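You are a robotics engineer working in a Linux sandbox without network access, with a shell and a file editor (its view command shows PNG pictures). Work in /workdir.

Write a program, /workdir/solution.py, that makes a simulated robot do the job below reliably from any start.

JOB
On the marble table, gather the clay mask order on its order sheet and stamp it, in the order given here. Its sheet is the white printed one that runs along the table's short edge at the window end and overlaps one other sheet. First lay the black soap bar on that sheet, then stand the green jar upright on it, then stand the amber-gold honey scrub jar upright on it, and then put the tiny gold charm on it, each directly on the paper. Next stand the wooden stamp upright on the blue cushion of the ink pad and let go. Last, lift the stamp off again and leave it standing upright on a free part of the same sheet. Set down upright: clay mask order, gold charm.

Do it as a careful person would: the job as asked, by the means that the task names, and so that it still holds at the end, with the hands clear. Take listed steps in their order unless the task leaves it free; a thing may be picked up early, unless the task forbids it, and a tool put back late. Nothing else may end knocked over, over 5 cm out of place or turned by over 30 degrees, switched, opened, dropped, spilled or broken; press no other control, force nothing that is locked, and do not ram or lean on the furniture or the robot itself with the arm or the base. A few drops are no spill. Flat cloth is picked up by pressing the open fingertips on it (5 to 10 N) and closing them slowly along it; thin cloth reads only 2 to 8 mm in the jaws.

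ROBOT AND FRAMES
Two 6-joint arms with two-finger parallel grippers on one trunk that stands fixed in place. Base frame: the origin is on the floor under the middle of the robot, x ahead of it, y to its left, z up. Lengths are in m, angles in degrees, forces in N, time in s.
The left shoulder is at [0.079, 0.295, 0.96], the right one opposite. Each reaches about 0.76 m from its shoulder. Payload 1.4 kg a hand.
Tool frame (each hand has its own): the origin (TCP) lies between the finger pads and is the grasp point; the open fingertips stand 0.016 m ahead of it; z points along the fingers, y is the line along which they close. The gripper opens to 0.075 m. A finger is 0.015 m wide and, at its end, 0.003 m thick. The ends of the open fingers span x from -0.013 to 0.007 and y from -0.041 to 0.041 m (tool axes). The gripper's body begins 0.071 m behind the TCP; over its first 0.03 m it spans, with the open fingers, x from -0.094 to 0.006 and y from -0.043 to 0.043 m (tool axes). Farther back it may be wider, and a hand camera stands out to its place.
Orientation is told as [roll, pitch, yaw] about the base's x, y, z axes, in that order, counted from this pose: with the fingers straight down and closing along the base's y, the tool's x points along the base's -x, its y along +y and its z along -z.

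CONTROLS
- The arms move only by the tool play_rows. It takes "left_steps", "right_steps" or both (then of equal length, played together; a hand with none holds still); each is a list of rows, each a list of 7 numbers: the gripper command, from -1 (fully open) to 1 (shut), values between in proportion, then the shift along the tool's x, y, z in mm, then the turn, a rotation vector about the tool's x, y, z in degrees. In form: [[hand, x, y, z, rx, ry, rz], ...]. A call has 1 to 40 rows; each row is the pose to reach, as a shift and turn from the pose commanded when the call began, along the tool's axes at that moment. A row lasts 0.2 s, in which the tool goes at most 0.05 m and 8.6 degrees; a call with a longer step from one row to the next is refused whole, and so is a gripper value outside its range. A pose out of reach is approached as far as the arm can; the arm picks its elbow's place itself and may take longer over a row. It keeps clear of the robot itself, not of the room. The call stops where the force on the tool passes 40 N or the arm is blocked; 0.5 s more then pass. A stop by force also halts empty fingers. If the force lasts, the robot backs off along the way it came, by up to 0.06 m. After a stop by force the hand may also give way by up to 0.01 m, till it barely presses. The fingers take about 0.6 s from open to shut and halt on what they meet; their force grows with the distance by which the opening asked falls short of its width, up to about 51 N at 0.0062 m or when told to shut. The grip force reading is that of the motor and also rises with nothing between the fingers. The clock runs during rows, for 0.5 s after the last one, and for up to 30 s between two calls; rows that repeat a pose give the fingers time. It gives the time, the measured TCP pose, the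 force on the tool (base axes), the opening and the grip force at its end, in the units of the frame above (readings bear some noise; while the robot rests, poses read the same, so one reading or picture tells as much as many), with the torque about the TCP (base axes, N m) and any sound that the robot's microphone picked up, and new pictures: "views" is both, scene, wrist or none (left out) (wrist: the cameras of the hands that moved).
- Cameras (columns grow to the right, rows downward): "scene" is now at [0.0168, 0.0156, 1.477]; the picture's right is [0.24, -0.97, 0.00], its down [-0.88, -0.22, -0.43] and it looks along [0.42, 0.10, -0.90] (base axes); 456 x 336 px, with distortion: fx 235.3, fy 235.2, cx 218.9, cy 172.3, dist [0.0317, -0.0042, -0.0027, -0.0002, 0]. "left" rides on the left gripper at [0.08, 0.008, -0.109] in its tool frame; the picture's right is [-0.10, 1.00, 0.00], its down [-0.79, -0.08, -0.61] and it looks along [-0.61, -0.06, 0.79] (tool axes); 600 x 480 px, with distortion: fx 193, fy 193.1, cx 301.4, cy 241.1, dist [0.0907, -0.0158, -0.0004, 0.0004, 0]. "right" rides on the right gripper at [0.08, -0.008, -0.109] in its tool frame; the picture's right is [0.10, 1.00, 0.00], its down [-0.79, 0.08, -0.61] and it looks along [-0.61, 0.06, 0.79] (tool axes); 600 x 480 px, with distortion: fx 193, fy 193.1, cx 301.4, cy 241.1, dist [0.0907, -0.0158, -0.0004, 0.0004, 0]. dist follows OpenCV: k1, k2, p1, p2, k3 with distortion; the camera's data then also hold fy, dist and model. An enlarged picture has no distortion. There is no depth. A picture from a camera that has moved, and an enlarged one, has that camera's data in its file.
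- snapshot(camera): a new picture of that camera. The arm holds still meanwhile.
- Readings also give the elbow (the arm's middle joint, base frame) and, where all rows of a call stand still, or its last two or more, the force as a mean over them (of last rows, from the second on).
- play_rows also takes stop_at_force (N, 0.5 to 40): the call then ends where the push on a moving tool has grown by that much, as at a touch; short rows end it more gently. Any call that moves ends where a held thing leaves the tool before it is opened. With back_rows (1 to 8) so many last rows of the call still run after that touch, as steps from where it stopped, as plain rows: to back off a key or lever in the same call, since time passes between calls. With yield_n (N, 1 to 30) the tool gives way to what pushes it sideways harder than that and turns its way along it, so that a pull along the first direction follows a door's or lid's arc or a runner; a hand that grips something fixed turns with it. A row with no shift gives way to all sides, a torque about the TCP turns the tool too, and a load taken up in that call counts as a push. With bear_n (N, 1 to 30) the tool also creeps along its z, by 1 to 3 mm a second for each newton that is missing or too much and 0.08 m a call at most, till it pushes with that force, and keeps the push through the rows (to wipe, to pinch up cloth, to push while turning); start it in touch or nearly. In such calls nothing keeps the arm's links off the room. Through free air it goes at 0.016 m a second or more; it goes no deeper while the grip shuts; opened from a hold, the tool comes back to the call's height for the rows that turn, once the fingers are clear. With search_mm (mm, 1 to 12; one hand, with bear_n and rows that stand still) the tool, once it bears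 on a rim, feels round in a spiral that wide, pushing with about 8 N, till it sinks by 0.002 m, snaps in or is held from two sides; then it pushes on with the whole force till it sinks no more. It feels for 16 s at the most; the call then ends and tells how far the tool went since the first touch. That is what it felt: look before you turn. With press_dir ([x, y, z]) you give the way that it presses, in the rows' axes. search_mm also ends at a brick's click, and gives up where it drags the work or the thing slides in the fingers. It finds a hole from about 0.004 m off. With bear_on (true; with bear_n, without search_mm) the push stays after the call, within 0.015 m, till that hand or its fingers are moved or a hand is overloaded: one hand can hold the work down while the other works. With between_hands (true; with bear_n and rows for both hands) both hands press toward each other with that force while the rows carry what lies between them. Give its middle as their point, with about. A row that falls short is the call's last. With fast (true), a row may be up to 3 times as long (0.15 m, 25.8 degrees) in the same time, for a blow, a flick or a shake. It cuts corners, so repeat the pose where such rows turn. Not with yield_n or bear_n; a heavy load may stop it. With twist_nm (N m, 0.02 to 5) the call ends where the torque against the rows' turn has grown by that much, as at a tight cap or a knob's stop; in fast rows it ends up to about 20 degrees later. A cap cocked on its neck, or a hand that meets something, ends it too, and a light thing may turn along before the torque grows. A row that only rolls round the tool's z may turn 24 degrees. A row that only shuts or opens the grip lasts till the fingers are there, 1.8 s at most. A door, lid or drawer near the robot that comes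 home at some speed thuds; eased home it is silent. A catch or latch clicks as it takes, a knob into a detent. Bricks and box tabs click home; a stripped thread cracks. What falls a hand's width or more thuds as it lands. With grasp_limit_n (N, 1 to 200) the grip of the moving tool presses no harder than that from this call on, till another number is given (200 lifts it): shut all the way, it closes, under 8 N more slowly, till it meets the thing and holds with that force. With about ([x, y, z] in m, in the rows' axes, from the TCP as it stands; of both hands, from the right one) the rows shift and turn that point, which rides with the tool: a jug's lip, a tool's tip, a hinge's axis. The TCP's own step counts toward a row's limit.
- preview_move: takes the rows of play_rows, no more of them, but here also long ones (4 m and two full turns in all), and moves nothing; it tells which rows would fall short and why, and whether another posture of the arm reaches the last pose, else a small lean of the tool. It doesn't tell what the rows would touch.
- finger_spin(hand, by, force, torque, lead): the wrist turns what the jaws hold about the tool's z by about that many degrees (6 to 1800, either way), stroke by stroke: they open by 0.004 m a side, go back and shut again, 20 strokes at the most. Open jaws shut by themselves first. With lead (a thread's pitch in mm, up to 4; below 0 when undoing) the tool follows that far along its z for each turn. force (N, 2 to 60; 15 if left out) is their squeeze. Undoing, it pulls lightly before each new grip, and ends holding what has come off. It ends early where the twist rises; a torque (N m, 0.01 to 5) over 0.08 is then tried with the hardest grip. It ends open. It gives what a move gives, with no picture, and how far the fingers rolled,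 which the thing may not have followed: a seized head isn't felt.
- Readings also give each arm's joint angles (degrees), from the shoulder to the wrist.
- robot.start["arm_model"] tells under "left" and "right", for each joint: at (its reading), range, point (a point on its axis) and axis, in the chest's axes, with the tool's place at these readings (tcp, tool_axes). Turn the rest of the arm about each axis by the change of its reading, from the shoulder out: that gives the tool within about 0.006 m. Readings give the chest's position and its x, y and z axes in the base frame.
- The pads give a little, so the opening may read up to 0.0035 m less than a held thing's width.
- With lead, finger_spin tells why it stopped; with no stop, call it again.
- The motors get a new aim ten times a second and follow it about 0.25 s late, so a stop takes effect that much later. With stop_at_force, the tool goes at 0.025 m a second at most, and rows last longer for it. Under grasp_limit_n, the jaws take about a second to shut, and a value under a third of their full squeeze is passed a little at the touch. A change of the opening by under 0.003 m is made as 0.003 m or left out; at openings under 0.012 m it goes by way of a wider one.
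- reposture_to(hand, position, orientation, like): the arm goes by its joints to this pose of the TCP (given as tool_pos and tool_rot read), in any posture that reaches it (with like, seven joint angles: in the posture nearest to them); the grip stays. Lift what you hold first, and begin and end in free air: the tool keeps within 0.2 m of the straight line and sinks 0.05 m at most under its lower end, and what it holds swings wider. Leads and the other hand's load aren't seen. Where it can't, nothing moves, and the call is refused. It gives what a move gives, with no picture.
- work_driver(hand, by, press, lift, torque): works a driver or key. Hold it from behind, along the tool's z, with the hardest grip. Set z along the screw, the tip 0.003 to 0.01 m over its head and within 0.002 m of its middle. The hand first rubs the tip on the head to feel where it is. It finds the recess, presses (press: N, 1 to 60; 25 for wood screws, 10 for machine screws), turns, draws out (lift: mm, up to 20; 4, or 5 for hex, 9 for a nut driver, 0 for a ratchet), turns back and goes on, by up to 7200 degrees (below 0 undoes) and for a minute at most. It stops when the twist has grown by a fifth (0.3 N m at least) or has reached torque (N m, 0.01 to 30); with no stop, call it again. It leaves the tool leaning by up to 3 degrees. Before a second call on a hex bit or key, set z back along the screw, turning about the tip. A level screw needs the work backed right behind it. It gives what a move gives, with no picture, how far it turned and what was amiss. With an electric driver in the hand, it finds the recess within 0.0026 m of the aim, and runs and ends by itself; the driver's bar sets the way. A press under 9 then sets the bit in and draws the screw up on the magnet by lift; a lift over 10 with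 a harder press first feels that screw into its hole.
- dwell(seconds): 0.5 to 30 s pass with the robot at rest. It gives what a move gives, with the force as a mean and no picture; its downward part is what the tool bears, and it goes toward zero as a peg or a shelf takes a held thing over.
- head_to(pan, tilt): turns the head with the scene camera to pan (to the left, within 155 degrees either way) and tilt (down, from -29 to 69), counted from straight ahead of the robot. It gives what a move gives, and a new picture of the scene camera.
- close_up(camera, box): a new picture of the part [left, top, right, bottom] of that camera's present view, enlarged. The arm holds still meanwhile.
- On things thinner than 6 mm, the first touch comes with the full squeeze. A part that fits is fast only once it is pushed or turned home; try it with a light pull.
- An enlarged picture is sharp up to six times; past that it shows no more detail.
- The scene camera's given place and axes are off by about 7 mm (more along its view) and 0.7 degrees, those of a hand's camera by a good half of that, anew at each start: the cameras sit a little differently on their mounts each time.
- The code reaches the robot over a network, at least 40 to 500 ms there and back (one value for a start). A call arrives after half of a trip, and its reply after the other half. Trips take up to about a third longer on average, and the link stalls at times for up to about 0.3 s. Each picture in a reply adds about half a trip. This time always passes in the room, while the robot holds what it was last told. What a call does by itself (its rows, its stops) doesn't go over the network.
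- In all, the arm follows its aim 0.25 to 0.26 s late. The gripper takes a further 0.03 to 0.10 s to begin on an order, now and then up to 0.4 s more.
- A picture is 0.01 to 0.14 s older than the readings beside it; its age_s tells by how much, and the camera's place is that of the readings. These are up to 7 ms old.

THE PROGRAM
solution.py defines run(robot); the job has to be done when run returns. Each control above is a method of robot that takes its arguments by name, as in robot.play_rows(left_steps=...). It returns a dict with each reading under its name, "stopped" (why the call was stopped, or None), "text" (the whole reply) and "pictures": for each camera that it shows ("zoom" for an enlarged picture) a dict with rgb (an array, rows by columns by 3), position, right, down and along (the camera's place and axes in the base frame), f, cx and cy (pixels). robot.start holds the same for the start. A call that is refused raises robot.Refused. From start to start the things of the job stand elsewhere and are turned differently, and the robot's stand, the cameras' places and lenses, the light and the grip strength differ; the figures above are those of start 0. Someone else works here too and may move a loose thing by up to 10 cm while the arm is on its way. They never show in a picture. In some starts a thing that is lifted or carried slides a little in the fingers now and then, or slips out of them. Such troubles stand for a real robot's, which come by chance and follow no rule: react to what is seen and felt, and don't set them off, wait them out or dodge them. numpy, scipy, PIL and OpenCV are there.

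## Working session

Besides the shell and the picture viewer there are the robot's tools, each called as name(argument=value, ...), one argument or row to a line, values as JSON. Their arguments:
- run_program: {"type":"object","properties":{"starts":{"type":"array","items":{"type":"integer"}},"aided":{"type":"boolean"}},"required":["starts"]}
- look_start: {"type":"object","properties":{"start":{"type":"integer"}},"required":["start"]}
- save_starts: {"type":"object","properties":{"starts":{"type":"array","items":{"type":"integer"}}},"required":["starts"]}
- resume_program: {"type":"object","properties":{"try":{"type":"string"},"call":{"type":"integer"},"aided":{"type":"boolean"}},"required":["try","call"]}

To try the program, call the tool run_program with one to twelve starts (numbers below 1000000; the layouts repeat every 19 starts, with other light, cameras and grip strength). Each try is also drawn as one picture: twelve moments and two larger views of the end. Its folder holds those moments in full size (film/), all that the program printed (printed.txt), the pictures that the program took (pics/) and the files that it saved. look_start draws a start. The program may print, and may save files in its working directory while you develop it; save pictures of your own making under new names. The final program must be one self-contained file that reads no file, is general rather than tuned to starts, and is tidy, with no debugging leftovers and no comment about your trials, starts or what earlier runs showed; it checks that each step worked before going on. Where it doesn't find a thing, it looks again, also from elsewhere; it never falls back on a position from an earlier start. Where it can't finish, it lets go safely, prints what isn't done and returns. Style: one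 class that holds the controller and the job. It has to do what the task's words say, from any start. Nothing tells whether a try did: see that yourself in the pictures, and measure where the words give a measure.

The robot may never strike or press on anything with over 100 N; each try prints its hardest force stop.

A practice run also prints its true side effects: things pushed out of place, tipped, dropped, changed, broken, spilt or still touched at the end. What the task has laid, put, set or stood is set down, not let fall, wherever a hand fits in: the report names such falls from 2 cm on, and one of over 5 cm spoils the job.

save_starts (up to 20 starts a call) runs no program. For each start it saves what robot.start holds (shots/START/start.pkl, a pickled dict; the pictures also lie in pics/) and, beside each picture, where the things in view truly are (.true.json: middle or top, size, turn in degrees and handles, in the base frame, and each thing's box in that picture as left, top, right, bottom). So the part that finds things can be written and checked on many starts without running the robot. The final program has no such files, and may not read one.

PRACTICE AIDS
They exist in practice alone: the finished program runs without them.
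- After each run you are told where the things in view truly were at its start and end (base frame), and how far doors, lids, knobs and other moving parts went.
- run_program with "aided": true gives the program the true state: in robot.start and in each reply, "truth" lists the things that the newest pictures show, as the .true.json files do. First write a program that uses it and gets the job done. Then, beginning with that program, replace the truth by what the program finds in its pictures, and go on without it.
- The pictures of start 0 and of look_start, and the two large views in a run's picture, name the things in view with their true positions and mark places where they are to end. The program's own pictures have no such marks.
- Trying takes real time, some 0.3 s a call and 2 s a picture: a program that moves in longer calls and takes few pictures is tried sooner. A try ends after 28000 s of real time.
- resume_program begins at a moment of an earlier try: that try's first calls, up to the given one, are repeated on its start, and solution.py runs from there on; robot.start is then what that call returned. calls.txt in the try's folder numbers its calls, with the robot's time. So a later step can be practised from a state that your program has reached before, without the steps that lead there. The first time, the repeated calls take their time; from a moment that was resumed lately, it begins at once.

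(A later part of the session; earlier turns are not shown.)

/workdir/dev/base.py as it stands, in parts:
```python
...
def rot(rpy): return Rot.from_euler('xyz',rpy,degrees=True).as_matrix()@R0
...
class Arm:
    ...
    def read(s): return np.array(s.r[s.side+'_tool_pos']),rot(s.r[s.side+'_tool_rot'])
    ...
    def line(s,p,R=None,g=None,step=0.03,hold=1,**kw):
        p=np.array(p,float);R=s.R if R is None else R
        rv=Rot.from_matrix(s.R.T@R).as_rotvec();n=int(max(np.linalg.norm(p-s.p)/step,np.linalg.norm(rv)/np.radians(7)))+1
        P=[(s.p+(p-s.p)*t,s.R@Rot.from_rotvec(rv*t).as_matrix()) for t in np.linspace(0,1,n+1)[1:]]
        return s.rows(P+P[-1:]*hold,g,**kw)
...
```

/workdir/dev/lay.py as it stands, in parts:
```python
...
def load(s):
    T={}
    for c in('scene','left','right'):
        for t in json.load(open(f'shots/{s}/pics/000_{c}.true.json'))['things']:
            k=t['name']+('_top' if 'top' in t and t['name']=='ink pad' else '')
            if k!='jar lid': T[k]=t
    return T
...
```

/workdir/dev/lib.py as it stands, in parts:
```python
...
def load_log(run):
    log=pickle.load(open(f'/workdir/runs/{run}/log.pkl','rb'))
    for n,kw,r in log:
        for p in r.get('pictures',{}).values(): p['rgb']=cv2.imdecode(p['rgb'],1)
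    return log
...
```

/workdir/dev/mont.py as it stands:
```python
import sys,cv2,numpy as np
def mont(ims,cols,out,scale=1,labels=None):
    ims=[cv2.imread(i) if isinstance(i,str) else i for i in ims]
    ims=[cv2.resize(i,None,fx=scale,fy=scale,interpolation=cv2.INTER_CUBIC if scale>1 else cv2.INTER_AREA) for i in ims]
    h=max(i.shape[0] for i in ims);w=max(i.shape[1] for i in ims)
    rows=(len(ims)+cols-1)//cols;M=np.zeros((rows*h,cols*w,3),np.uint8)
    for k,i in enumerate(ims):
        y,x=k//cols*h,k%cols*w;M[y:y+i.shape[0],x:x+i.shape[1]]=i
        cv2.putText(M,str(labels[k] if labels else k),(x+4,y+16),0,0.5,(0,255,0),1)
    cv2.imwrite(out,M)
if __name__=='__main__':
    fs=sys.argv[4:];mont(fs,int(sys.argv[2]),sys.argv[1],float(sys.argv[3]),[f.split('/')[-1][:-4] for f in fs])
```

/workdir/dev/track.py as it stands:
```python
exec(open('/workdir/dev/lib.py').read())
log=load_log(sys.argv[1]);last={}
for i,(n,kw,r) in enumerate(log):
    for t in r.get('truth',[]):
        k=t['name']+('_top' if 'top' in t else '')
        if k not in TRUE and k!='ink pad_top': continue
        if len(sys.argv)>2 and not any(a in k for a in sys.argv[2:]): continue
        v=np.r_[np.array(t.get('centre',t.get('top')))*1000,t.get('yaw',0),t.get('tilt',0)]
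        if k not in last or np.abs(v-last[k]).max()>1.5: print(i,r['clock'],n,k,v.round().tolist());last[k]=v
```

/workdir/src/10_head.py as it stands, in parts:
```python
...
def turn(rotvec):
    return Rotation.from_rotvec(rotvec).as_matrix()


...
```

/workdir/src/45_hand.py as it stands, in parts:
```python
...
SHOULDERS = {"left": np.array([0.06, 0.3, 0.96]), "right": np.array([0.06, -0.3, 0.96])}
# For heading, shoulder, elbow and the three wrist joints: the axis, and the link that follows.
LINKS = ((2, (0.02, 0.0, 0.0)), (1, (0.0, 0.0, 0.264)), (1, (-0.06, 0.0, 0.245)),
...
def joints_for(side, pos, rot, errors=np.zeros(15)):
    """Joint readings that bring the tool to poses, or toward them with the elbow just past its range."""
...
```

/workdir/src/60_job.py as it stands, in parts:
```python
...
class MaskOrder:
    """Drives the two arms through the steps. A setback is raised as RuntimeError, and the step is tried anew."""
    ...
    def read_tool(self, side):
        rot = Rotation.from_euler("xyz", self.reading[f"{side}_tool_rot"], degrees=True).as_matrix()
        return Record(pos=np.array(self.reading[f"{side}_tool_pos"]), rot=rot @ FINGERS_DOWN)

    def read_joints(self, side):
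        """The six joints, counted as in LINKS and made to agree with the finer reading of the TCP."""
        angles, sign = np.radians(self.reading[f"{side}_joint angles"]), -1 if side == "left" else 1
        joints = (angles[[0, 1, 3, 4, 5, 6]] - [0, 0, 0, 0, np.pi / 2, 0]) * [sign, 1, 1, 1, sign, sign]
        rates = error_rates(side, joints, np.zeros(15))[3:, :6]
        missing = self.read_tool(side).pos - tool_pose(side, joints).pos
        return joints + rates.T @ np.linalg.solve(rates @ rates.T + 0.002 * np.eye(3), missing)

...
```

View /workdir/runs/011_start19/film.png

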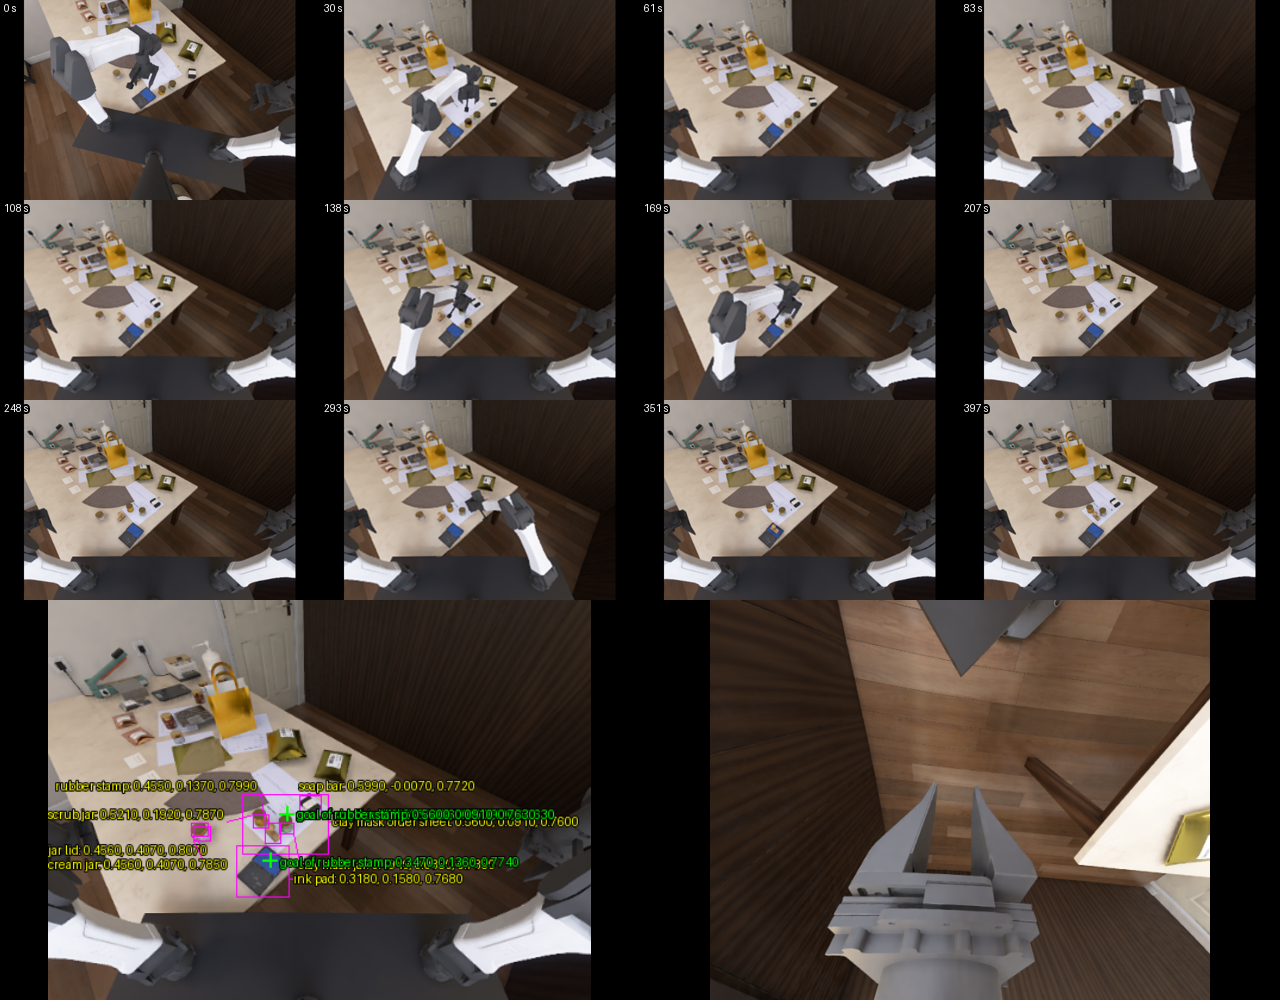

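```bash
cd /workdir && cut -c1-210 runs/011_start19/notes.txt; python3 dev/track.py 011_start19 charm sheet
```

```text
[7] MAP ink p(350,137 0.88 0.9) green(461,-22 0.95 0.8) amber(398,42 0.94 0.8) cream(459,406 0.92 0.9) soap(609,-161 0.86 1.0) stamp(452,252 0.93 1.0) charm(664,-46 0.91 1.0) sheet 1.0
[23] PLAN soap right cost 2.4 tilt 44 to [596.49 -11.78]
[25]  look 0.78 [0.5 0.4 0.3] [ 1.4  1.1 -1. ] table 0.7/178 order 1.0/51 other 0.5/92 place 1.0/61 soap 0.9/103 charm 1.0/11 [-0.1 -0.4]
[27]  look 0.82 [ 0.1 -0.1  0. ] [1.  0.2 0.1] table 0.8/184 order 1.0/50 other 0.4/85 place 0.9/56 soap 1.0/107 charm 1.0/7 [0.4 0.2]
[30]  look 0.74 [ 0.  -0.1  0. ] [0.5 0.5 0.1] table 0.7/187 order 1.0/44 other 0.4/77 place 0.8/53 soap 0.9/94 charm 0.9/7 [0.5 0.2]
[30]   at soap [0.5 0.8 1.4] F [0.6, 0.2, 1.5] w 0.0749 0.1
[31]   grip soap [-1.2  0.2 -0.8] F [-1.6, -0.3, 1.4] w 0.055 23.2
[35]  look 0.75 [-0.4  0.1 -0.3] [ 1.  -3.5 -1.8] table 0.6/115 order 1.0/167 other 0.0/41 place 0.9/65 green 0.4/33 cream 0.9/41 stamp 0.8/56 charm 0.9/11 
[38]   touch 0.003 [ 2.3  0.3 -0.4] F [0.6, 0.1, 0.5] w 0.055 23.2
[39]   touch 0.006 [ 3.1  0.3 -0.5] F [-2.6, -0.8, 1.7] w 0.055 22.5
[39]   down soap [ 3.1  0.3 -0.5] F [-2.6, -0.8, 1.7] w 0.055 22.5
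[40]   open soap [5.7 1.4 1.6] F [-0.8, -0.8, 1.1] w 0.0749 0.0
[47] MAP ink p(350,137 1.15 0.9) green(461,-22 1.23 0.9) amber(398,42 1.22 0.8) cream(459,406 1.20 0.9) soap(598,-9 1.14 1.0) stamp(452,251 1.20 0.9) charm(665,-46 1.20 1.0) sheet 1.0
[47] PLAN green jar left cost 0.4 tilt 21 to [497.04  92.32]
[49]  look 0.84 [ 0.2 -0.2  0.1] [ 0.7  1.8 -3. ] table 0.9/103 order 1.0/83 other 0.5/118 place 1.0/51 green 0.9/130 amber 1.0/94 soap 1.0/47 charm 0.3/7 [ 0.3 -0.1]
[51]  look 0.79 [ 0.1 -0.1  0.1] [ 0.7  0.6 -0.4] table 0.8/73 order 1.0/45 other 0.4/117 place 0.9/35 green 0.9/128 amber 1.0/115 soap 0.7/42 charm 0.0/3 [-0.  -0.3]
[54]  look 0.8 [ 0.1  0.1 -0.1] [-0.7 -1.  -1.7] table 0.8/68 order 0.8/23 other 0.4/104 place 0.9/15 green 0.9/124 amber 1.0/139 soap 0.8/20 [-0.6 -0.1]
[54]   at green jar [ 0.6 -1.1  1.7] F [-0.7, 1.5, 1.7] w 0.0749 0.0
[55]   grip green jar [-0.3 -0.1 -2. ] F [-0.4, -0.5, 1.1] w 0.0522 23.3
[58]  look 0.83 [-0.5 -0.1 -0.1] [-0.7 -0.1  2.4] table 0.7/82 order 1.0/169 other 0.4/70 place 1.0/97 amber 0.8/172 soap 0.0/8 stamp 1.0/23 
[61]   touch 0.003 [ 0.9 -1.1  1. ] F [-0.8, 0.2, 1.5] w 0.0522 23.4
[62]   touch 0.006 [ 1.1 -0.9  0.5] F [0.0, 1.5, 2.0] w 0.0522 23.9
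[62]   down green jar [ 1.1 -0.9  0.5] F [0.0, 1.5, 2.0] w 0.0522 23.9
[63]   open green jar [ 3.4 -2.   1. ] F [1.3, -0.5, 0.3] w 0.0749 0.1
[70] MAP ink p(350,137 1.15 0.9) green(499,92 1.25 0.8) amber(398,42 1.22 0.8) cream(459,406 1.20 0.9) soap(598,-9 1.15 1.0) stamp(452,251 1.20 0.9) charm(665,-46 1.20 1.0) sheet 1.0
[70] PLAN amber jar left cost 0.7 tilt 15 to [533.2  193.39]
[72]  look 0.87 [ 0.1 -0.1  0.1] [0.3 0.6 0.4] table 0.9/100 order 1.0/145 other 0.6/66 place 1.0/77 ink p 0.9/140 green 0.7/102 amber 0.8/130 soap 1.0/21 stamp 0.9/37 charm 1.0/6 [-0.3 -0.3]
[74]  look 0.83 [ 0.1 -0.1  0.1] [1.  0.7 0. ] table 0.7/101 order 1.0/135 other 0.6/58 place 1.0/65 ink p 0.7/172 green 0.8/76 amber 0.8/138 soap 0.9/22 stamp 0.9/20 charm 1.0/2 [ 0.4 -0.2]
[77]  look 0.75 [0. 0. 0.] [ 0.  -0.6 -0.4] table 0.6/82 order 0.9/108 other 0.6/67 place 1.0/52 ink p 0.8/199 green 0.6/53 amber 0.8/136 soap 0.9/14 [ 0.1 -0.4]
[77]   at amber jar [-0.2 -0.3  0.5] F [-0.4, 0.5, 2.0] w 0.0749 0.0
[78]   grip amber jar [-0.2  0.2 -2. ] F [-0.4, 0.1, 2.3] w 0.0518 25.2
[82]  look 0.85 [-0.3  0.2 -0.5] [-0.7 -2.3  0.7] table 0.8/119 order 1.0/158 other 0.3/27 place 0.9/137 ink p 0.0/7 green 0.9/130 soap 0.9/45 stamp 0.8/55 
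[85]   touch 0.003 [ 0.2 -0.1 -0.6] F [-0.5, 0.3, 2.4] w 0.0518 25.2
[86]   touch 0.006 [ 0.3 -0.3 -0.8] F [-3.1, -0.3, 2.5] w 0.0518 25.2
[86]   down amber jar [ 0.3 -0.3 -0.8] F [-3.1, -0.3, 2.5] w 0.0518 25.2
[87]   open amber jar [ 0.6 -0.8 -0.5] F [-3.6, 0.3, 1.8] w 0.0746 0.0
[94] MAP ink p(350,137 1.16 0.9) green(499,92 1.24 0.8) amber(533,194 1.13 0.7) cream(459,406 1.19 0.9) soap(598,-9 1.14 1.0) stamp(452,251 1.19 0.9) charm(665,-46 1.20 1.0) sheet 1.0
[94] PLAN charm right cost 1.7 tilt 47 to [529.5   23.71]
[96]  look 0.85 [ 0.3 -0.5  0.2] [-3.   1.   3.2] table 0.9/140 order 1.0/42 other 0.6/102 place 1.0/85 green 0.9/109 amber 0.8/80 cream 0.6/45 soap 1.0/107 stamp 0.8/53 charm 1.0/15 [0.3 0.6]
[98]  look 0.78 [-0.1  0.5 -0.1] [-0.1 -1.  -1.5] table 0.5/93 order 1.0/104 other 0.6/49 place 0.9/50 green 0.8/124 amber 0.7/65 cream 0.7/14 soap 0.9/131 stamp 0.5/21 charm 1.0/12 [0.  0.2]
[102]  look 0.72 [-0.1  0.1  0. ] [ 0.  -0.2 -1.8] table 0.4/94 order 0.9/72 other 0.8/23 place 0.3/16 green 0.9/80 amber 0.7/45 cream 1.0/4 soap 0.8/130 stamp 0.4/15 charm 0.9/15 [ 0.1 -0.1]
[102]   at charm [ 0.2 -0.5  1. ] F [7.2, 2.3, -3.1] w 0.032 0.1
[103]   grip charm [ 0.9  0.9 11.2] F [-1.7, -0.2, 0.1] w 0.0006 25.9
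[111] MAP ink p(350,137 1.16 0.9) green(499,92 1.25 0.8) amber(532,194 1.13 0.7) cream(459,406 1.19 0.9) soap(598,-9 1.14 1.0) stamp(452,251 1.20 0.9) charm(666,-43 1.17 1.0) sheet 1.0
[111] PLAN charm right cost 2.5 tilt 45 to [529.25  23.79]
[113]  look 0.86 [ 0.2 -0.8  0.1] [-0.5  0.9  3.7] table 0.9/154 order 1.0/41 other 0.6/105 place 1.0/88 green 0.9/90 amber 0.8/91 cream 0.7/57 soap 1.0/97 stamp 0.8/44 charm 1.0/16 [0.5 0.8]
[115]  look 0.78 [-0.2  0.6 -0.2] [-0.4 -1.6 -2.2] table 0.6/97 order 1.0/94 other 0.5/68 place 0.8/63 green 0.9/88 amber 0.8/76 cream 0.8/31 soap 0.8/146 stamp 0.6/16 charm 1.0/13 [ 0.1 -0. ]
[119]  look 0.77 [0.  0.1 0. ] [-0.3  0.6 -0.3] table 0.4/100 order 0.9/65 other 0.9/23 place 0.8/36 green 0.9/47 amber 0.7/60 cream 0.6/9 soap 0.9/155 stamp 1.0/4 charm 0.9/14 [-0.4  0.1]
[119]   at charm [5.6 2.1 3.6] F [-12.3, -3.7, 1.1] w 0.0317 0.0
[120]   grip charm [ 5.1  1.5 -0.1] F [-7.1, -2.7, 0.4] w 0.007 8.9
[123]  look 0.84 [-0.2 -0.   0. ] [ 1.2 -1.7 -1.5] table 0.7/132 order 1.0/210 other 0.6/62 place 0.8/33 ink p 0.7/60 green 0.8/108 amber 0.9/47 cream 0.5/31 soap 1.0/107 stamp 0.9/81 
[126]   touch 0.003 [-0.3  0.2 -3.5] F [-1.7, -1.3, 2.6] w 0.007 9.1
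[127]   touch 0.006 [ 0.6  0.2 -3.6] F [-4.5, -2.5, 3.1] w 0.007 8.9
[128]   touch 0.009000000000000001 [ 1.9  1.  -3.9] F [-3.9, -1.0, 3.6] w 0.007 10.1
[128]   down charm [ 1.9  1.  -3.9] F [-3.9, -1.0, 3.6] w 0.007 10.1
[129]   open charm [ 2.7  1.4 -2.6] F [-5.4, -4.3, 2.7] w 0.032 0.0
[136] MAP ink p(350,137 1.16 0.8) green(500,92 1.24 0.8) amber(532,195 1.13 0.7) cream(459,406 1.19 0.9) soap(600,-8 1.14 1.0) stamp(452,251 1.19 0.9) charm(531,22 0.99 1.0) sheet 1.0
[136] PLAN stamp left cost 2.5 tilt 19 to [350.4  137.19]
[138]  look 0.84 [-0.3 -0.5  0.2] [-0.2  0.2  1.2] table 0.9/107 order 0.9/89 other 0.6/92 place 0.9/83 ink p 0.7/40 green 0.9/161 amber 0.7/101 cream 1.0/102 soap 1.0/72 stamp 0.9/86 charm 1.0/12 [0.4 0.3]
[140]  look 0.82 [-0.1 -0.   0.1] [0.1 0.2 0.2] table 0.8/104 order 0.9/73 other 0.7/93 place 0.9/74 ink p 0.7/55 green 0.8/163 amber 0.6/86 cream 0.9/99 soap 1.0/65 stamp 0.9/91 charm 0.8/9 [-0.2 -0.2]
[143]  look 0.8 [ 0.1 -0.1 -0.1] [ 0.9 -0.3 -0.4] table 0.8/97 order 1.0/54 other 0.7/79 place 0.7/22 ink p 0.8/100 green 0.7/129 amber 0.8/59 cream 0.8/105 soap 0.9/19 stamp 1.0/104 [0.7 0.8]
[143]   at stamp [-0.5 -1.4  0.6] F [0.7, -0.2, 1.9] w 0.0547 0.1
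[144]   grip stamp [-0.3 -1.3  0.5] F [-0.1, -0.2, 2.1] w 0.0278 25.2
[147]  look 0.79 [0.5 0.  0.3] [ 0.1  2.9 -0. ] table 0.8/77 order 0.9/105 other 0.7/78 place 0.9/23 ink p 0.8/260 green 0.7/85 amber 0.7/144 soap 0.9/20 charm 1.0/3 [-1.2 -1.9]
[150]   touch 0.003 [-0.1  0.5  0.4] F [0.5, 0.6, 4.1] w 0.0278 24.7
[151]   touch 0.006 [0.3 0.6 0.1] F [1.1, 0.2, 5.7] w 0.0278 24.1
[151]   down stamp [0.3 0.6 0.1] F [1.1, 0.2, 5.7] w 0.0278 24.1
[152]   open stamp [0.6 0.3 0.1] F [-0.7, 0.1, 1.5] w 0.055 0.0
[159] MAP ink p(350,137 0.94 0.9) green(500,92 1.24 0.8) amber(532,195 1.13 0.8) cream(459,406 1.19 0.9) soap(600,-8 1.15 1.0) stamp(349,135 1.01 0.8) charm(531,22 0.97 1.0) sheet 1.0
[159] PLAN stamp left cost 0.4 tilt 9 to [455.98 135.85]
[161]  look 0.89 [-0.1  0.1 -0.1] [-0.2  0.3  1.3] table 0.8/85 order 1.0/70 other 0.7/25 place 0.9/92 ink p 1.0/245 green 0.8/31 amber 0.7/86 soap 0.7/27 stamp 0.9/78 charm 1.0/7 [0.1 0.3]
[163]  look 0.89 [-0.   0.1 -0. ] [-0.3  0.3 -0.1] table 0.8/84 order 1.0/75 other 0.9/27 place 0.9/97 ink p 1.0/253 green 0.8/27 amber 0.6/83 soap 0.8/20 stamp 0.9/74 charm 1.0/5 [-0.2  0. ]
[166]  look 0.82 [-0.1 -0.1 -0.1] [-0.6 -0.9  0. ] table 0.8/77 order 1.0/64 other 1.0/24 place 0.9/77 ink p 0.8/236 green 0.6/20 amber 0.8/74 stamp 0.9/94 charm 1.0/5 [ 0.4 -0.1]
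[166]   at stamp [-1.6 -0.5  0.3] F [-0.2, 0.1, 1.6] w 0.055 0.0
[167]   grip stamp [-1.4 -0.2 -1.4] F [-1.0, 0.4, 0.9] w 0.0272 22.9
[170]  look 0.83 [-0.2  0.1  0.1] [ 0.3 -0.2 -0.9] table 0.8/94 order 1.0/101 other 0.7/62 place 0.9/88 ink p 0.8/304 amber 0.8/131 soap 0.3/7 
[173]   touch 0.003 [ 0.8 -0.5 -0.7] F [0.7, 0.2, 3.6] w 0.0272 23.1
[174]   touch 0.006 [ 0.9  0.2 -0.7] F [1.0, -0.3, 5.1] w 0.0272 23.4
[174]   down stamp [ 0.9  0.2 -0.7] F [1.0, -0.3, 5.1] w 0.0272 23.4
[175]   open stamp [ 0.7  0.5 -2.7] F [-1.4, 0.4, 1.6] w 0.055 0.0
[182] MAP ink p(350,137 1.16 0.8) green(495,88 1.20 0.8) amber(523,191 1.07 0.7) cream(459,406 1.19 0.9) soap(600,-8 1.15 1.0) stamp(457,137 1.11 0.9) charm(530,19 0.97 1.0) sheet 1.0
0 0.0 start clay mask order sheet [563.0, 92.0, 760.0, 0.0, 0.0]
0 0.0 start small gold charm [663.0, -45.0, 769.0, -175.0, 0.0]
103 235.2 play_rows small gold charm [665.0, -42.0, 772.0, -123.0, 1.0]
104 236.9 play_rows small gold charm [665.0, -42.0, 769.0, -123.0, 0.0]
120 276.0 play_rows small gold charm [666.0, -43.0, 771.0, -121.0, 4.0]
121 278.3 play_rows small gold charm [664.0, -44.0, 827.0, -121.0, 4.0]
122 281.9 play_rows small gold charm [528.0, 20.0, 825.0, -129.0, 5.0]
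124 285.2 play_rows small gold charm [526.0, 20.0, 783.0, -129.0, 5.0]
125 286.7 play_rows small gold charm [532.0, 24.0, 781.0, -129.0, 5.0]
126 288.6 play_rows small gold charm [528.0, 22.0, 770.0, -129.0, 5.0]
128 291.6 play_rows small gold charm [530.0, 23.0, 770.0, -129.0, 5.0]
129 293.0 play_rows small gold charm [529.0, 23.0, 770.0, -129.0, 0.0]
173 383.3 play_rows clay mask order sheet [560.0, 91.0, 760.0, 0.0, 0.0]
173 383.3 play_rows small gold charm [528.0, 19.0, 770.0, -127.0, 0.0]
```

```bash
cd /workdir && cat dev/t11.py; cat > dev/t13.py <<'E'
"replay a run; print joint-level target / aim / reading for each play in a range of calls"
exec(open('/workdir/dev/lib.py').read())
run,a,b=sys.argv[1],int(sys.argv[2]),int(sys.argv[3])
log=load_log(run);np.set_printoptions(precision=2)
J=MaskOrder.__new__(MaskOrder);J.reading=log[0][2]
cmd={s:J.read_tool(s) for s in SHOULDERS}
for i,(n,kw,r) in enumerate(log[:b]):
    J.reading={**J.reading,**r}
    if n!='play_rows': 
        if i>=a: print(i,n)
        continue
    s='left' if 'left_steps' in kw else 'right';row=np.array(kw[s+'_steps'][-1]);c=cmd[s]
    cmd[s]=c=Record(pos=c.pos+c.rot@row[1:4]/1000,rot=c.rot@turn(np.radians(row[4:])))
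    if r['stopped']: cmd[s]=J.read_tool(s)
    if i>=a:
        q=J.read_joints(s);aim=joints_for(s,c.pos,c.rot)
        print(i,s[0],len(kw[s+'_steps']),r['clock'],'tcp',np.array(r[s+'_tool_pos'])*1000,'cmd-read',(c.pos-r[s+'_tool_pos'])*1000,'q',np.degrees(q),'aim-q',np.degrees(aim-q),r[s+'_force'],r['stopped'] or '')
        for t in r.get('truth',[]):
            if any(k in t['name'] for k in sys.argv[4:]): print('      ',t['name'],t.get('own_corners',t.get('centre')),t.get('yaw'),t.get('tilt'))
E
python3 dev/t13.py 011_start19 95 122; python3 dev/t13.py 011_start19 168 177 sheet stamp scrub
```

```text
exec(open('/workdir/dev/lib.py').read())
import base
np.set_printoptions(precision=1,floatmode='fixed',sign=' ')
log=load_log(sys.argv[1]);s=sys.argv[2];r=log[0][2];p=np.array(r[s+'_tool_pos']);R=base.rot(r[s+'_tool_rot'])
for i,(n,kw,r) in enumerate(log):
    if s+'_steps' in kw:
        row=np.array(kw[s+'_steps'][-1]);p=p+R@row[1:4]/1000;R=R@turn(np.radians(row[4:]))
        q=joints_for(s,p,R)
        if int(sys.argv[3])<=i<=int(sys.argv[4]): print(i,r['clock'],len(kw[s+'_steps']),np.degrees(q),np.degrees(q-base.readq(s,r)),(p-r[s+'_tool_pos'])*1000,r[s+'_force'],[l for l in r['text'].split('\n') if not l.startswith(('left','right','clock','chest','head'))])
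95 r 33 221.5 tcp [658.7 -45.  905.5] cmd-read [-0.61  3.35 -0.33] q [ 17.74  65.64  32.2   36.68 -27.9  -26.6 ] aim-q [ 0.25 -0.24  0.65 -0.38 -0.23 -0.21] [-10.1, -2.7, -1.0] 
96 snapshot
97 r 13 225.8 tcp [653.7 -47.  816.5] cmd-read [ 1.47  0.75 -5.3 ] q [ 17.76  70.34  41.22  26.7  -27.69 -26.6 ] aim-q [ 0.07  0.98 -0.73 -0.31  0.18 -0.04] [-5.2, -1.5, 1.7] 
98 snapshot
99 r 5 228.4 tcp [660.1 -43.2 797.4] cmd-read [-0.61  0.65 -6.74] q [ 17.83  72.36  42.69  21.11 -28.01 -26.6 ] aim-q [ 0.03  0.73  0.03 -0.59 -0.16 -0.  ] [-3.6, -1.2, 1.9] 
100 r 3 229.9 tcp [660.5 -45.3 789.3] cmd-read [-0.55 -1.38 -4.84] q [ 17.74  72.76  43.7   19.68 -27.6  -26.6 ] aim-q [-0.02  0.44 -0.03 -0.    0.32  0.01] [3.8, 0.7, 1.0] 
101 r 3 231.4 tcp [659.5 -45.1 792.6] cmd-read [ 0.99  2.2  12.42] q [ 17.72  72.29  43.88  20.08 -27.9  -26.7 ] aim-q [ 0.08 -1.13 -0.17  0.56 -0.29  0.15] [7.2, 2.3, -3.1] 
102 snapshot
103 r 3 235.2 tcp [660.  -43.7 802.8] cmd-read [0.49 0.8  2.23] q [ 17.72  71.15  44.23  20.21 -28.3  -26.5 ] aim-q [ 0.08  0.01 -0.52  0.44  0.11 -0.05] [-1.7, -0.2, 0.1] 
104 r 3 236.9 tcp [660.2 -43.9 802.9] cmd-read [0.29 1.   2.13] q [ 17.7   71.18  44.15  20.26 -28.29 -26.51] aim-q [ 0.1  -0.02 -0.44  0.39  0.1  -0.04] [0.7, -0.2, -1.1] 
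105 r 12 240.2 tcp [656.7 -44.2 911.9] cmd-read [ 0.99  0.41 11.92] q [ 17.71  65.49  31.1   38.   -28.5  -26.4 ] aim-q [-0.05 -1.89  1.76 -1.15 -0.17  0.28] [-3.4, -1.9, -1.4] 
106 r 33 247.7 tcp [ 220.4 -499.  1004.7] cmd-read [-2.18 -0.08  1.05] q [-50.41   5.7   92.91  80.91  -0.09  -4.5 ] aim-q [-0.15 -0.44  0.22  0.03  0.41  0.19] [3.6, -3.9, 2.5] 
107 snapshot
108 close_up
109 close_up
110 close_up
111 close_up
112 r 33 262.4 tcp [656.  -42.6 903.7] cmd-read [-0.43  3.06 -0.78] q [ 19.07  66.12  30.43  38.63 -22.39 -21.3 ] aim-q [ 0.2  -1.    2.42 -1.76 -0.34 -0.28] [-9.6, -3.8, -2.1] 
113 snapshot
114 r 13 266.8 tcp [654.9 -41.6 817.6] cmd-read [ 0.01  0.91 -6.39] q [ 19.16  70.01  41.32  25.91 -22.49 -21.3 ] aim-q [ 0.13  0.84 -0.36 -0.26  0.13 -0.32] [-5.7, -2.9, 0.5] 
115 snapshot
116 r 5 269.4 tcp [661.3 -40.1 793.1] cmd-read [-0.73  0.32 -3.39] q [ 19.2   72.76  42.11  20.98 -22.09 -21.4 ] aim-q [ 0.11  0.35 -0.11  0.04  0.2  -0.3 ] [3.5, 1.1, 1.4] 
117 r 3 270.9 tcp [660.5 -39.1 797.3] cmd-read [ 3.41  3.16 15.07] q [ 19.21  71.88  43.17  20.47 -22.5  -21.5 ] aim-q [ 0.07 -1.   -0.66  0.27 -0.4  -0.12] [4.4, 0.7, -1.4] 
118 r 3 272.4 tcp [665.8 -38.  794.5] cmd-read [-1.57 -0.17 -3.47] q [ 19.14  74.1   39.52  21.52 -22.51 -21.3 ] aim-q [ 0.09 -0.27  1.24 -0.84  0.29  0.28] [-12.3, -3.7, 1.1] 
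119 snapshot
120 r 3 276.0 tcp [665.2 -38.7 790.8] cmd-read [-0.97  0.53  0.23] q [ 19.11  74.04  40.49  20.61 -22.41 -21.  ] aim-q [ 0.12 -0.21  0.27  0.07  0.19 -0.02] [-7.1, -2.7, 0.4] 
121 r 7 278.3 tcp [664.1 -38.3 848.9] cmd-read [ 2.09  0.81 12.91] q [ 19.2   69.55  36.37  28.84 -22.29 -21.01] aim-q [ 0.02 -0.61 -1.23  0.94  0.06 -0.01] [-0.7, -0.7, -2.5] 
168 l 5 374.3 tcp [342.5 134.2 853.9] cmd-read [ 3.28 -1.53  7.35] q [-30.38  18.96 111.03  40.69  -0.61  -2.5 ] aim-q [-0.02 -0.77 -0.81  0.64 -0.16  0.01] [-3.3, 2.1, -2.1] 
       clay mask order sheet [[0.535, 0.272, 0.76], [0.385, 0.125, 0.76], [0.594, -0.087, 0.76], [0.743, 0.061, 0.76]] None None
       scrub jar [0.53, 0.195, 0.787] -121.0 0
       rubber stamp [0.344, 0.136, 0.835] -127.0 1
       bath salts order sheet [[0.68, -0.018, 0.76], [0.894, 0.188, 0.76], [0.749, 0.339, 0.76], [0.535, 0.133, 0.76]] None None
169 l 9 377.0 tcp [449.3 133.9 855.6] cmd-read [ 1.25  0.05 -1.  ] q [-23.6   38.51  80.57  51.86   2.2   13.2 ] aim-q [ 0.15  0.64 -0.83  0.53  0.24  0.23] [-5.4, 3.3, -1.1] 
       clay mask order sheet [[0.535, 0.272, 0.76], [0.385, 0.125, 0.76], [0.594, -0.087, 0.76], [0.743, 0.061, 0.76]] None None
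       scrub jar [0.53, 0.195, 0.787] -121.0 0
       rubber stamp [0.451, 0.134, 0.837] -137.0 0
       bath salts order sheet [[0.68, -0.018, 0.76], [0.894, 0.188, 0.76], [0.749, 0.339, 0.76], [0.535, 0.133, 0.76]] None None
170 snapshot
171 l 6 379.9 tcp [451.5 135.5 831.1] cmd-read [-1.2   2.02 -5.63] q [-23.39  40.52  83.    47.38   1.9   13.1 ] aim-q [ 0.04  0.29  0.87 -0.9  -0.41 -0.14] [-0.3, -1.0, 1.9] 
       clay mask order sheet [[0.535, 0.272, 0.76], [0.385, 0.125, 0.76], [0.594, -0.087, 0.76], [0.743, 0.061, 0.76]] None None
       scrub jar [0.53, 0.195, 0.787] -121.0 0
       rubber stamp [0.453, 0.136, 0.813] -136.0 1
       bath salts order sheet [[0.68, -0.018, 0.76], [0.894, 0.188, 0.76], [0.749, 0.339, 0.76], [0.535, 0.133, 0.76]] None None
172 l 3 381.4 tcp [449.6 134.4 823.3] cmd-read [-1.35  0.86 -4.89] q [-23.63  40.51  84.9   45.1    1.91  13.1 ] aim-q [-0.01  0.44  0.44 -0.49 -0.1  -0.02] [-0.8, -0.3, 1.5] 
       clay mask order sheet [[0.535, 0.272, 0.76], [0.385, 0.125, 0.76], [0.594, -0.087, 0.76], [0.743, 0.061, 0.76]] None None
       scrub jar [0.53, 0.195, 0.787] -121.0 0
       rubber stamp [0.452, 0.136, 0.805] -136.0 1
       bath salts order sheet [[0.68, -0.018, 0.76], [0.894, 0.188, 0.76], [0.749, 0.339, 0.76], [0.535, 0.133, 0.76]] None None
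173 l 5 383.3 tcp [451.1 134.5 817.3] cmd-read [-2.99  0.82 -7.84] q [-23.61  41.    85.53  43.63   1.71  13.1 ] aim-q [-0.02  0.73  0.66 -0.65  0.1  -0.02] [0.7, 0.2, 3.6] 
       clay mask order sheet [[0.522, 0.269, 0.76], [0.379, 0.115, 0.762], [0.597, -0.087, 0.76], [0.74, 0.067, 0.76]] None None
       scrub jar [0.521, 0.192, 0.787] -119.0 0
       rubber stamp [0.454, 0.137, 0.799] -136.0 1
       bath salts order sheet [[0.68, -0.018, 0.76], [0.894, 0.188, 0.76], [0.749, 0.339, 0.76], [0.535, 0.133, 0.76]] None None
174 l 3 384.8 tcp [451.2 135.2 817.3] cmd-read [ -3.13   0.13 -10.83] q [-23.52  40.97  85.59  43.61   1.71  13.1 ] aim-q [-0.11  1.04  0.87 -1.17  0.1  -0.02] [1.0, -0.3, 5.1] 
       clay mask order sheet [[0.522, 0.269, 0.76], [0.38, 0.115, 0.763], [0.597, -0.087, 0.76], [0.74, 0.067, 0.76]] None None
       scrub jar [0.521, 0.192, 0.787] -119.0 0
       rubber stamp [0.454, 0.137, 0.799] -136.0 1
       bath salts order sheet [[0.68, -0.018, 0.76], [0.894, 0.188, 0.76], [0.749, 0.339, 0.76], [0.535, 0.133, 0.76]] None None
175 l 3 386.3 tcp [451.  135.5 815.3] cmd-read [-1.98 -0.01 -3.57] q [-23.5   41.02  85.99  43.08   1.7   13.1 ] aim-q [-0.15  0.24  0.47 -0.38 -0.13 -0.05] [-1.4, 0.4, 1.6] 
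       clay mask order sheet [[0.522, 0.269, 0.76], [0.379, 0.115, 0.76], [0.597, -0.087, 0.76], [0.74, 0.067, 0.76]] None None
       scrub jar [0.521, 0.192, 0.787] -119.0 0
       rubber stamp [0.455, 0.137, 0.799] -137.0 0
       bath salts order sheet [[0.68, -0.018, 0.76], [0.894, 0.188, 0.76], [0.749, 0.339, 0.76], [0.535, 0.133, 0.76]] None None
176 l 8 388.8 tcp [450.4 135.7 885.9] cmd-read [ 2.46 -1.22  7.89] q [-23.48  36.18  77.36  56.57   1.79  13.2 ] aim-q [-0.11 -0.84 -0.44  0.11 -0.28 -0.13] [-2.5, -0.4, -2.0] 
       clay mask order sheet [[0.522, 0.269, 0.76], [0.379, 0.115, 0.76], [0.597, -0.087, 0.76], [0.74, 0.067, 0.76]] None None
       scrub jar [0.521, 0.192, 0.787] -119.0 0
       rubber stamp [0.455, 0.137, 0.799] -137.0 0
       bath salts order sheet [[0.68, -0.018, 0.76], [0.894, 0.188, 0.76], [0.749, 0.339, 0.76], [0.535, 0.133, 0.76]] None None
```

```bash
cd /workdir && cat > dev/brief.sh <<'E'
for r in "$@"; do echo "== $r"; cat runs/$r/printed.txt | head -20; grep -v -e look -e touch -e MAP runs/$r/notes.txt | sed 's/ F \[[^]]*\]//' | cut -c1-110 | awk '/PLAN/{printf "\n%s |",$0;next}{ $1=""; printf "%s;",$0}' | sed 's/  */ /g; s/ green jar \[/[/g; s/ amber jar \[/[/g; s/ soap \[/[/g; s/ charm \[/[/g; s/ stamp \[/[/g'; echo; done
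E
bash dev/brief.sh 011_start24 011_start21 011_start26; grep -B1 -A6 "PLAN soap" runs/011_start26/notes.txt | cut -c1-220; python3 dev/track.py 011_start26 soap | head -5;  python3 dev/track.py 011_start21 charm soap
```

```text
== 011_start24

[23] PLAN soap right cost 2.4 tilt 38 to [572.94 -54.91] | at[-0.5 2.2 -1.3] w 0.075 0.0; grip[-0.7 2.2 -3.1] w 0.0554 20.9; down[1.1 1.2 0.2] w 0.0554 20.6; open[2.4 1.4 0.4] w 0.075 0.1;
[46] PLAN green jar left cost 0.5 tilt 24 to [506.46 14.13] | at[ 2. -4. 3.4] w 0.075 0.1; grip[ 3.1 -4.6 3.7] w 0.0522 21.1; down[-0.3 0. -1.9] w 0.0522 21.4; open[ 1. -0. -2.1] w 0.075 0.1;
[69] PLAN amber jar left cost 1.0 tilt 12 to [542.19 132.43] | at[-2.4 0.6 -1.1] w 0.075 0.0; grip[-2.4 0.6 -1.4] w 0.052 21.1; down[ 0.3 -0.1 -1.4] w 0.052 20.9; open[ 1. -0. -0.2] w 0.075 0.0;
[92] PLAN charm right cost 1.8 tilt 40 to [490.97 116.19] | at[ 0.2 -0.3 0.1] w 0.0322 0.0; grip[2.8 0.6 1.2] w 0.0062 43.3; down[ 1.5 1.5 -0.9] w 0.0064 13.1; open[ 1.8 1.6 -0.8] w 0.0324 0.0;
[116] PLAN stamp left cost 1.8 tilt 2 to [289.81 47.46] | at[-1.3 -0.8 0. ] w 0.0552 0.0; grip[-2.9 -0.9 -1.1] w 0.0276 21.8; down[ 0.5 0.9 -0.3] w 0.0276 21.0; open[1.2 1.9 0.1] w 0.0554 0.1;
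[139] PLAN stamp left cost 1.6 tilt 19 to [481.88 73.9 ] | at[-1.9 -0.4 0.7] w 0.0554 0.0; grip[-1.4 0.1 -0.7] w 0.0274 21.3; down[ 2.2 -0.9 -1.4] w 0.0274 21.5; open[-0. 0.8 -4.2] w 0.0552 0.1;
== 011_start21
Setback: the fingers shut to 0 mm on the charm.

[23] PLAN soap right cost 9.7 tilt 44 to [627.67 -38.71] | at[0.6 2. 0. ] w 0.0749 0.1; grip[0.1 2.3 2.4] w 0.0574 23.8; down[ 2.6 2.5 -0.1] w 0.0574 22.6; open[3.2 3.4 0.4] w 0.0749 0.0;
[46] PLAN green jar left cost 0.5 tilt 31 to [560.48 30.03] | at[ 4.3 -5.5 2.5] w 0.0749 0.0; grip[ 4.2 -5.7 2.2] w 0.0522 23.5; down[ 2.5 -2.2 0.5] w 0.0522 24.0; open[ 1.5 -3.1 -0.1] w 0.0749 0.0;
[70] PLAN amber jar left cost 0.8 tilt 23 to [570.68 157.19] | at[0.4 0.7 0.1] w 0.0749 0.0; grip[ 1. 0.7 -0.9] w 0.0522 24.1; down[ 2. -2.1 0.5] w 0.0525 24.0; open[ 2.3 -4.4 0.5] w 0.0749 0.0;
[94] PLAN charm right cost 1.0 tilt 28 to [485.23 107.51] | at[2.1 1.4 1.7] w 0.0318 0.2; grip[5.3 2.8 2.7] w 0.0003 25.0;
[111] PLAN charm right cost 1.1 tilt 36 to [511.02 132.63] | at[-0.3 1. 1.2] w 0.0325 0.1; grip[0.2 1. 0.3] w 0.0059 40.0; down[ 1.1 0.6 -0.5] w 0.0059 39.4; open[ 0.9 1.9 -1.3] w 0.0318 0.0;
[135] PLAN stamp left cost 1.5 tilt 13 to [341.28 131.63] | at[ 1.7 -0.2 0.7] w 0.0549 0.0; grip[ 1.8 -0.4 0.6] w 0.0276 24.3; down[ 1.3 -1.4 1.3] w 0.0276 24.0; open[ 1.4 -1.1 0.9] w 0.0546 0.0;
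[157] PLAN stamp left cost 0.6 tilt 20 to [510.34 81.72] | at[-1.8 0.1 1. ] w 0.0546 0.1; grip[-1.1 0.4 -0.6] w 0.0273 23.4; down[ 2.5 -2.6 5.7] w 0.0276 21.2; open[ 2.2 -2.2 3.2] w 0.0546 0.0;
== 011_start26
Setback: the soap is not where it was.

[23] PLAN soap right cost 3.2 tilt 42 to [612.36 -64.61] |
[34] PLAN soap right cost 2.8 tilt 43 to [612.33 -64.61] | at[-2.8 0.6 -1. ] w 0.075 0.1; grip[-3.9 0.7 -2.5] w 0.0546 21.6; down[4.2 2. 5.5] w 0.0546 21.4; open[7.3 3.5 8.2] w 0.0747 0.0;
[56] PLAN green jar right cost 0.7 tilt 41 to [614.31 19.25] | at[-2.2 0.7 -0. ] w 0.0747 0.1; grip[-2.7 0.7 -0.8] w 0.0522 26.1; down[5.2 2. 0.4] w 0.0522 25.5; open[9.9 3.9 3.9] w 0.075 0.1;
[79] PLAN amber jar left cost 1.3 tilt 50 to [688.62 113.47] | at[0.8 0.6 1.2] w 0.075 0.1; grip[ 0.8 -0.1 0.2] w 0.0525 25.5; down[1.3 0.9 0.4] w 0.0525 25.8; open[ 2.6 -0.3 0.6] w 0.0747 0.1;
[102] PLAN charm left cost 1.0 tilt 43 to [591.75 79.82] | at[1.4 0.8 2.4] w 0.0315 0.1; grip[2.2 1.2 1.9] w 0.0069 6.9; down[ 4.5 -1.4 0.9] w 0.006 12.8; open[ 4.7 -1. -2.3] w 0.0318 0.2;
[126] PLAN stamp left cost 2.1 tilt 46 to [520.92 246.27] | at[ 4.9 -0.8 2.8] w 0.0549 0.1; grip[ 4.8 -1.7 3. ] w 0.0279 26.2; down[ 3.4 -1.2 0.7] w 0.0279 26.4; open[ 4.2 -1.2 -0.1] w 0.0549 0.0;
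[149] PLAN stamp left cost 0.7 tilt 38 to [616.9 127.22] | at[ 0.8 -0.2 2.3] w 0.0549 0.1; grip[1.8 0.1 1.2] w 0.0279 25.8; down[ 2.4 -1.1 0.1] w 0.0279 26.1; open[ 2.3 -1.3 -1.4] w 0.0549 0.1;
[7] MAP ink p(521,247 0.83 0.7) green(509,12 0.81 0.9) amber(510,102 0.75 0.9) cream(812,316 0.83 0.9) soap(503,-237 0.76 0.9) stamp(664,289 0.82 1.0) charm(513,-121 0.88 1.0) sheet 1.0
[23] PLAN soap right cost 3.2 tilt 42 to [612.36 -64.61]
[25]  look 0.58 [1.5 0.3 0.7] [10.6  7.5 -3.5] table 0.6/153 order 1.0/50 other 0.2/84 place 0.1/38 soap 0.8/126 [-1.2  0.3]
[27]  look 0.53 [0.3 1.4 0.2] [ 4.6 -0.7  0.8] table 0.8/163 order 1.0/35 other 0.3/75 place 0.1/26 soap 0.1/109 charm 1.0/30 [-0.2 -0.4]
[34] MAP ink p(521,246 1.08 0.7) green(509,12 1.06 0.9) amber(510,102 0.97 0.9) cream(811,316 1.08 0.9) soap(552,-203 0.76 0.9) stamp(664,289 1.06 0.9) charm(513,-121 1.17 1.0) sheet 1.0
[34] PLAN soap right cost 2.8 tilt 43 to [612.33 -64.61]
[36]  look 0.83 [0.4 2.5 0.4] [ 5.7 -2.8  0.1] table 0.8/166 order 1.0/52 other 0.5/90 place 1.0/77 soap 0.9/122 [ 0.  -0.1]
[38]  look 0.82 [ 0. -0.  0.] [-0.8 -0.5  0.3] table 0.8/176 order 1.0/51 other 0.4/81 place 1.0/74 soap 0.9/105 charm 1.0/34 [ 0.2 -0.3]
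[41]  look 0.79 [-0.1  0.  -0.1] [-0.2 -0.5 -0.3] table 0.8/179 order 1.0/38 other 0.2/67 place 0.9/70 soap 0.9/83 charm 1.0/31 [ 0.5 -0.1]
[41]   at soap [-2.8  0.6 -1. ] F [3.8, 1.5, 0.2] w 0.075 0.1
[42]   grip soap [-3.9  0.7 -2.5] F [-2.2, -1.1, 1.8] w 0.0546 21.6
[45]  look 0.8 [ 0.1  0.4 -0.2] [ 1.  -2.7 -1.6] table 0.7/107 order 1.0/130 other 0.1/40 place 0.9/47 green 0.8/75 cream 0.9/49 charm 0.9/39 
0 0.0 start soap bar [506.0, -240.0, 772.0, -39.0, 0.0]
26 60.5 play_rows soap bar [555.0, -205.0, 772.0, -29.0, 0.0]
43 88.7 play_rows soap bar [551.0, -206.0, 787.0, -29.0, 1.0]
44 91.7 play_rows soap bar [613.0, -73.0, 782.0, -5.0, 5.0]
46 93.2 play_rows soap bar [612.0, -69.0, 776.0, -4.0, 4.0]
0 0.0 start soap bar [664.0, -206.0, 772.0, -65.0, 0.0]
0 0.0 start small gold charm [573.0, -120.0, 769.0, 159.0, 0.0]
31 83.9 play_rows soap bar [668.0, -204.0, 772.0, -61.0, 0.0]
32 85.9 play_rows soap bar [669.0, -203.0, 806.0, -61.0, 0.0]
33 89.4 play_rows soap bar [627.0, -36.0, 805.0, -39.0, 0.0]
35 92.3 play_rows soap bar [621.0, -37.0, 776.0, -39.0, 1.0]
36 93.8 play_rows soap bar [626.0, -31.0, 779.0, -39.0, 0.0]
37 95.8 play_rows soap bar [624.0, -32.0, 772.0, -39.0, 0.0]
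38 97.4 play_rows soap bar [627.0, -31.0, 772.0, -39.0, 0.0]
103 244.6 play_rows small gold charm [566.0, -121.0, 773.0, -162.0, 2.0]
104 246.8 play_rows small gold charm [565.0, -121.0, 769.0, -163.0, 0.0]
120 285.4 play_rows small gold charm [565.0, -119.0, 770.0, -163.0, 2.0]
121 288.1 play_rows small gold charm [566.0, -119.0, 845.0, -163.0, 2.0]
122 292.9 play_rows small gold charm [508.0, 131.0, 841.0, -154.0, 2.0]
124 296.8 play_rows small gold charm [504.0, 135.0, 779.0, -153.0, 2.0]
125 298.4 play_rows small gold charm [503.0, 134.0, 774.0, -153.0, 2.0]
126 300.4 play_rows small gold charm [505.0, 136.0, 770.0, -153.0, 2.0]
128 303.6 play_rows small gold charm [506.0, 137.0, 770.0, -154.0, 0.0]
```

```bash
cd /workdir && cat > dev/t14.py <<'E'
"joint lag after short free moves"
exec(open('/workdir/dev/lib.py').read())
D=[]
for run in sys.argv[1:]:
    log=pickle.load(open(f'/workdir/runs/{run}/log.pkl','rb'))
    notes=open(f'runs/{run}/notes.txt').read().split('\n')
    skip={int(l[1:l.index(']')]) for l in notes if any(k in l for k in(' touch',' grip',' open'))}
    J=MaskOrder.__new__(MaskOrder);J.reading=log[0][2]
    cmd={s:J.read_tool(s) for s in SHOULDERS};last={s:J.read_joints(s) for s in SHOULDERS}
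    for i,(n,kw,r) in enumerate(log):
        J.reading={**J.reading,**r}
        if n!='play_rows': continue
        s='left' if 'left_steps' in kw else 'right';row=np.array(kw[s+'_steps'][-1]);c=cmd[s]
        cmd[s]=c=Record(pos=c.pos+c.rot@row[1:4]/1000,rot=c.rot@turn(np.radians(row[4:])))
        q=J.read_joints(s);aim=joints_for(s,c.pos,c.rot)
        if i not in skip and q[2]>np.radians(36): D.append(np.r_[np.degrees(aim-last[s]),np.degrees(aim-q),np.linalg.norm((c.pos-SHOULDERS[s])[:2]),len(kw[s+'_steps']),sys.argv.index(run)])
        last[s]=q
D=np.array(D);ims=[]
for j in range(4):
    im=np.full((360,640,3),255,np.uint8);P=lambda x,y:(int(320+x*60),int(180-y*90))
    for g in range(-5,6): cv2.line(im,P(g,-2),P(g,2),(220,220,220));cv2.line(im,P(-6,g/2),P(6,g/2),(220,220,220))
    cv2.line(im,P(-2,-2),P(2,2),(150,150,150));cv2.line(im,P(-6,0),P(6,0),(0,0,0))
    for d in D:
        t=np.clip((d[12]-0.3)/0.35,0,1);cv2.circle(im,P(np.clip(d[j],-5.2,5.2),d[6+j]),2,(int(255*(1-t)),0,int(255*t)),-1)
    ims.append(im)
mont(ims,2,'v/a.png',1,['heading','shoulder','elbow','pitch'])
E
python3 dev/t14.py 011_start19 011_start24 011_start21 011_start26
```

```text
(no output)
```

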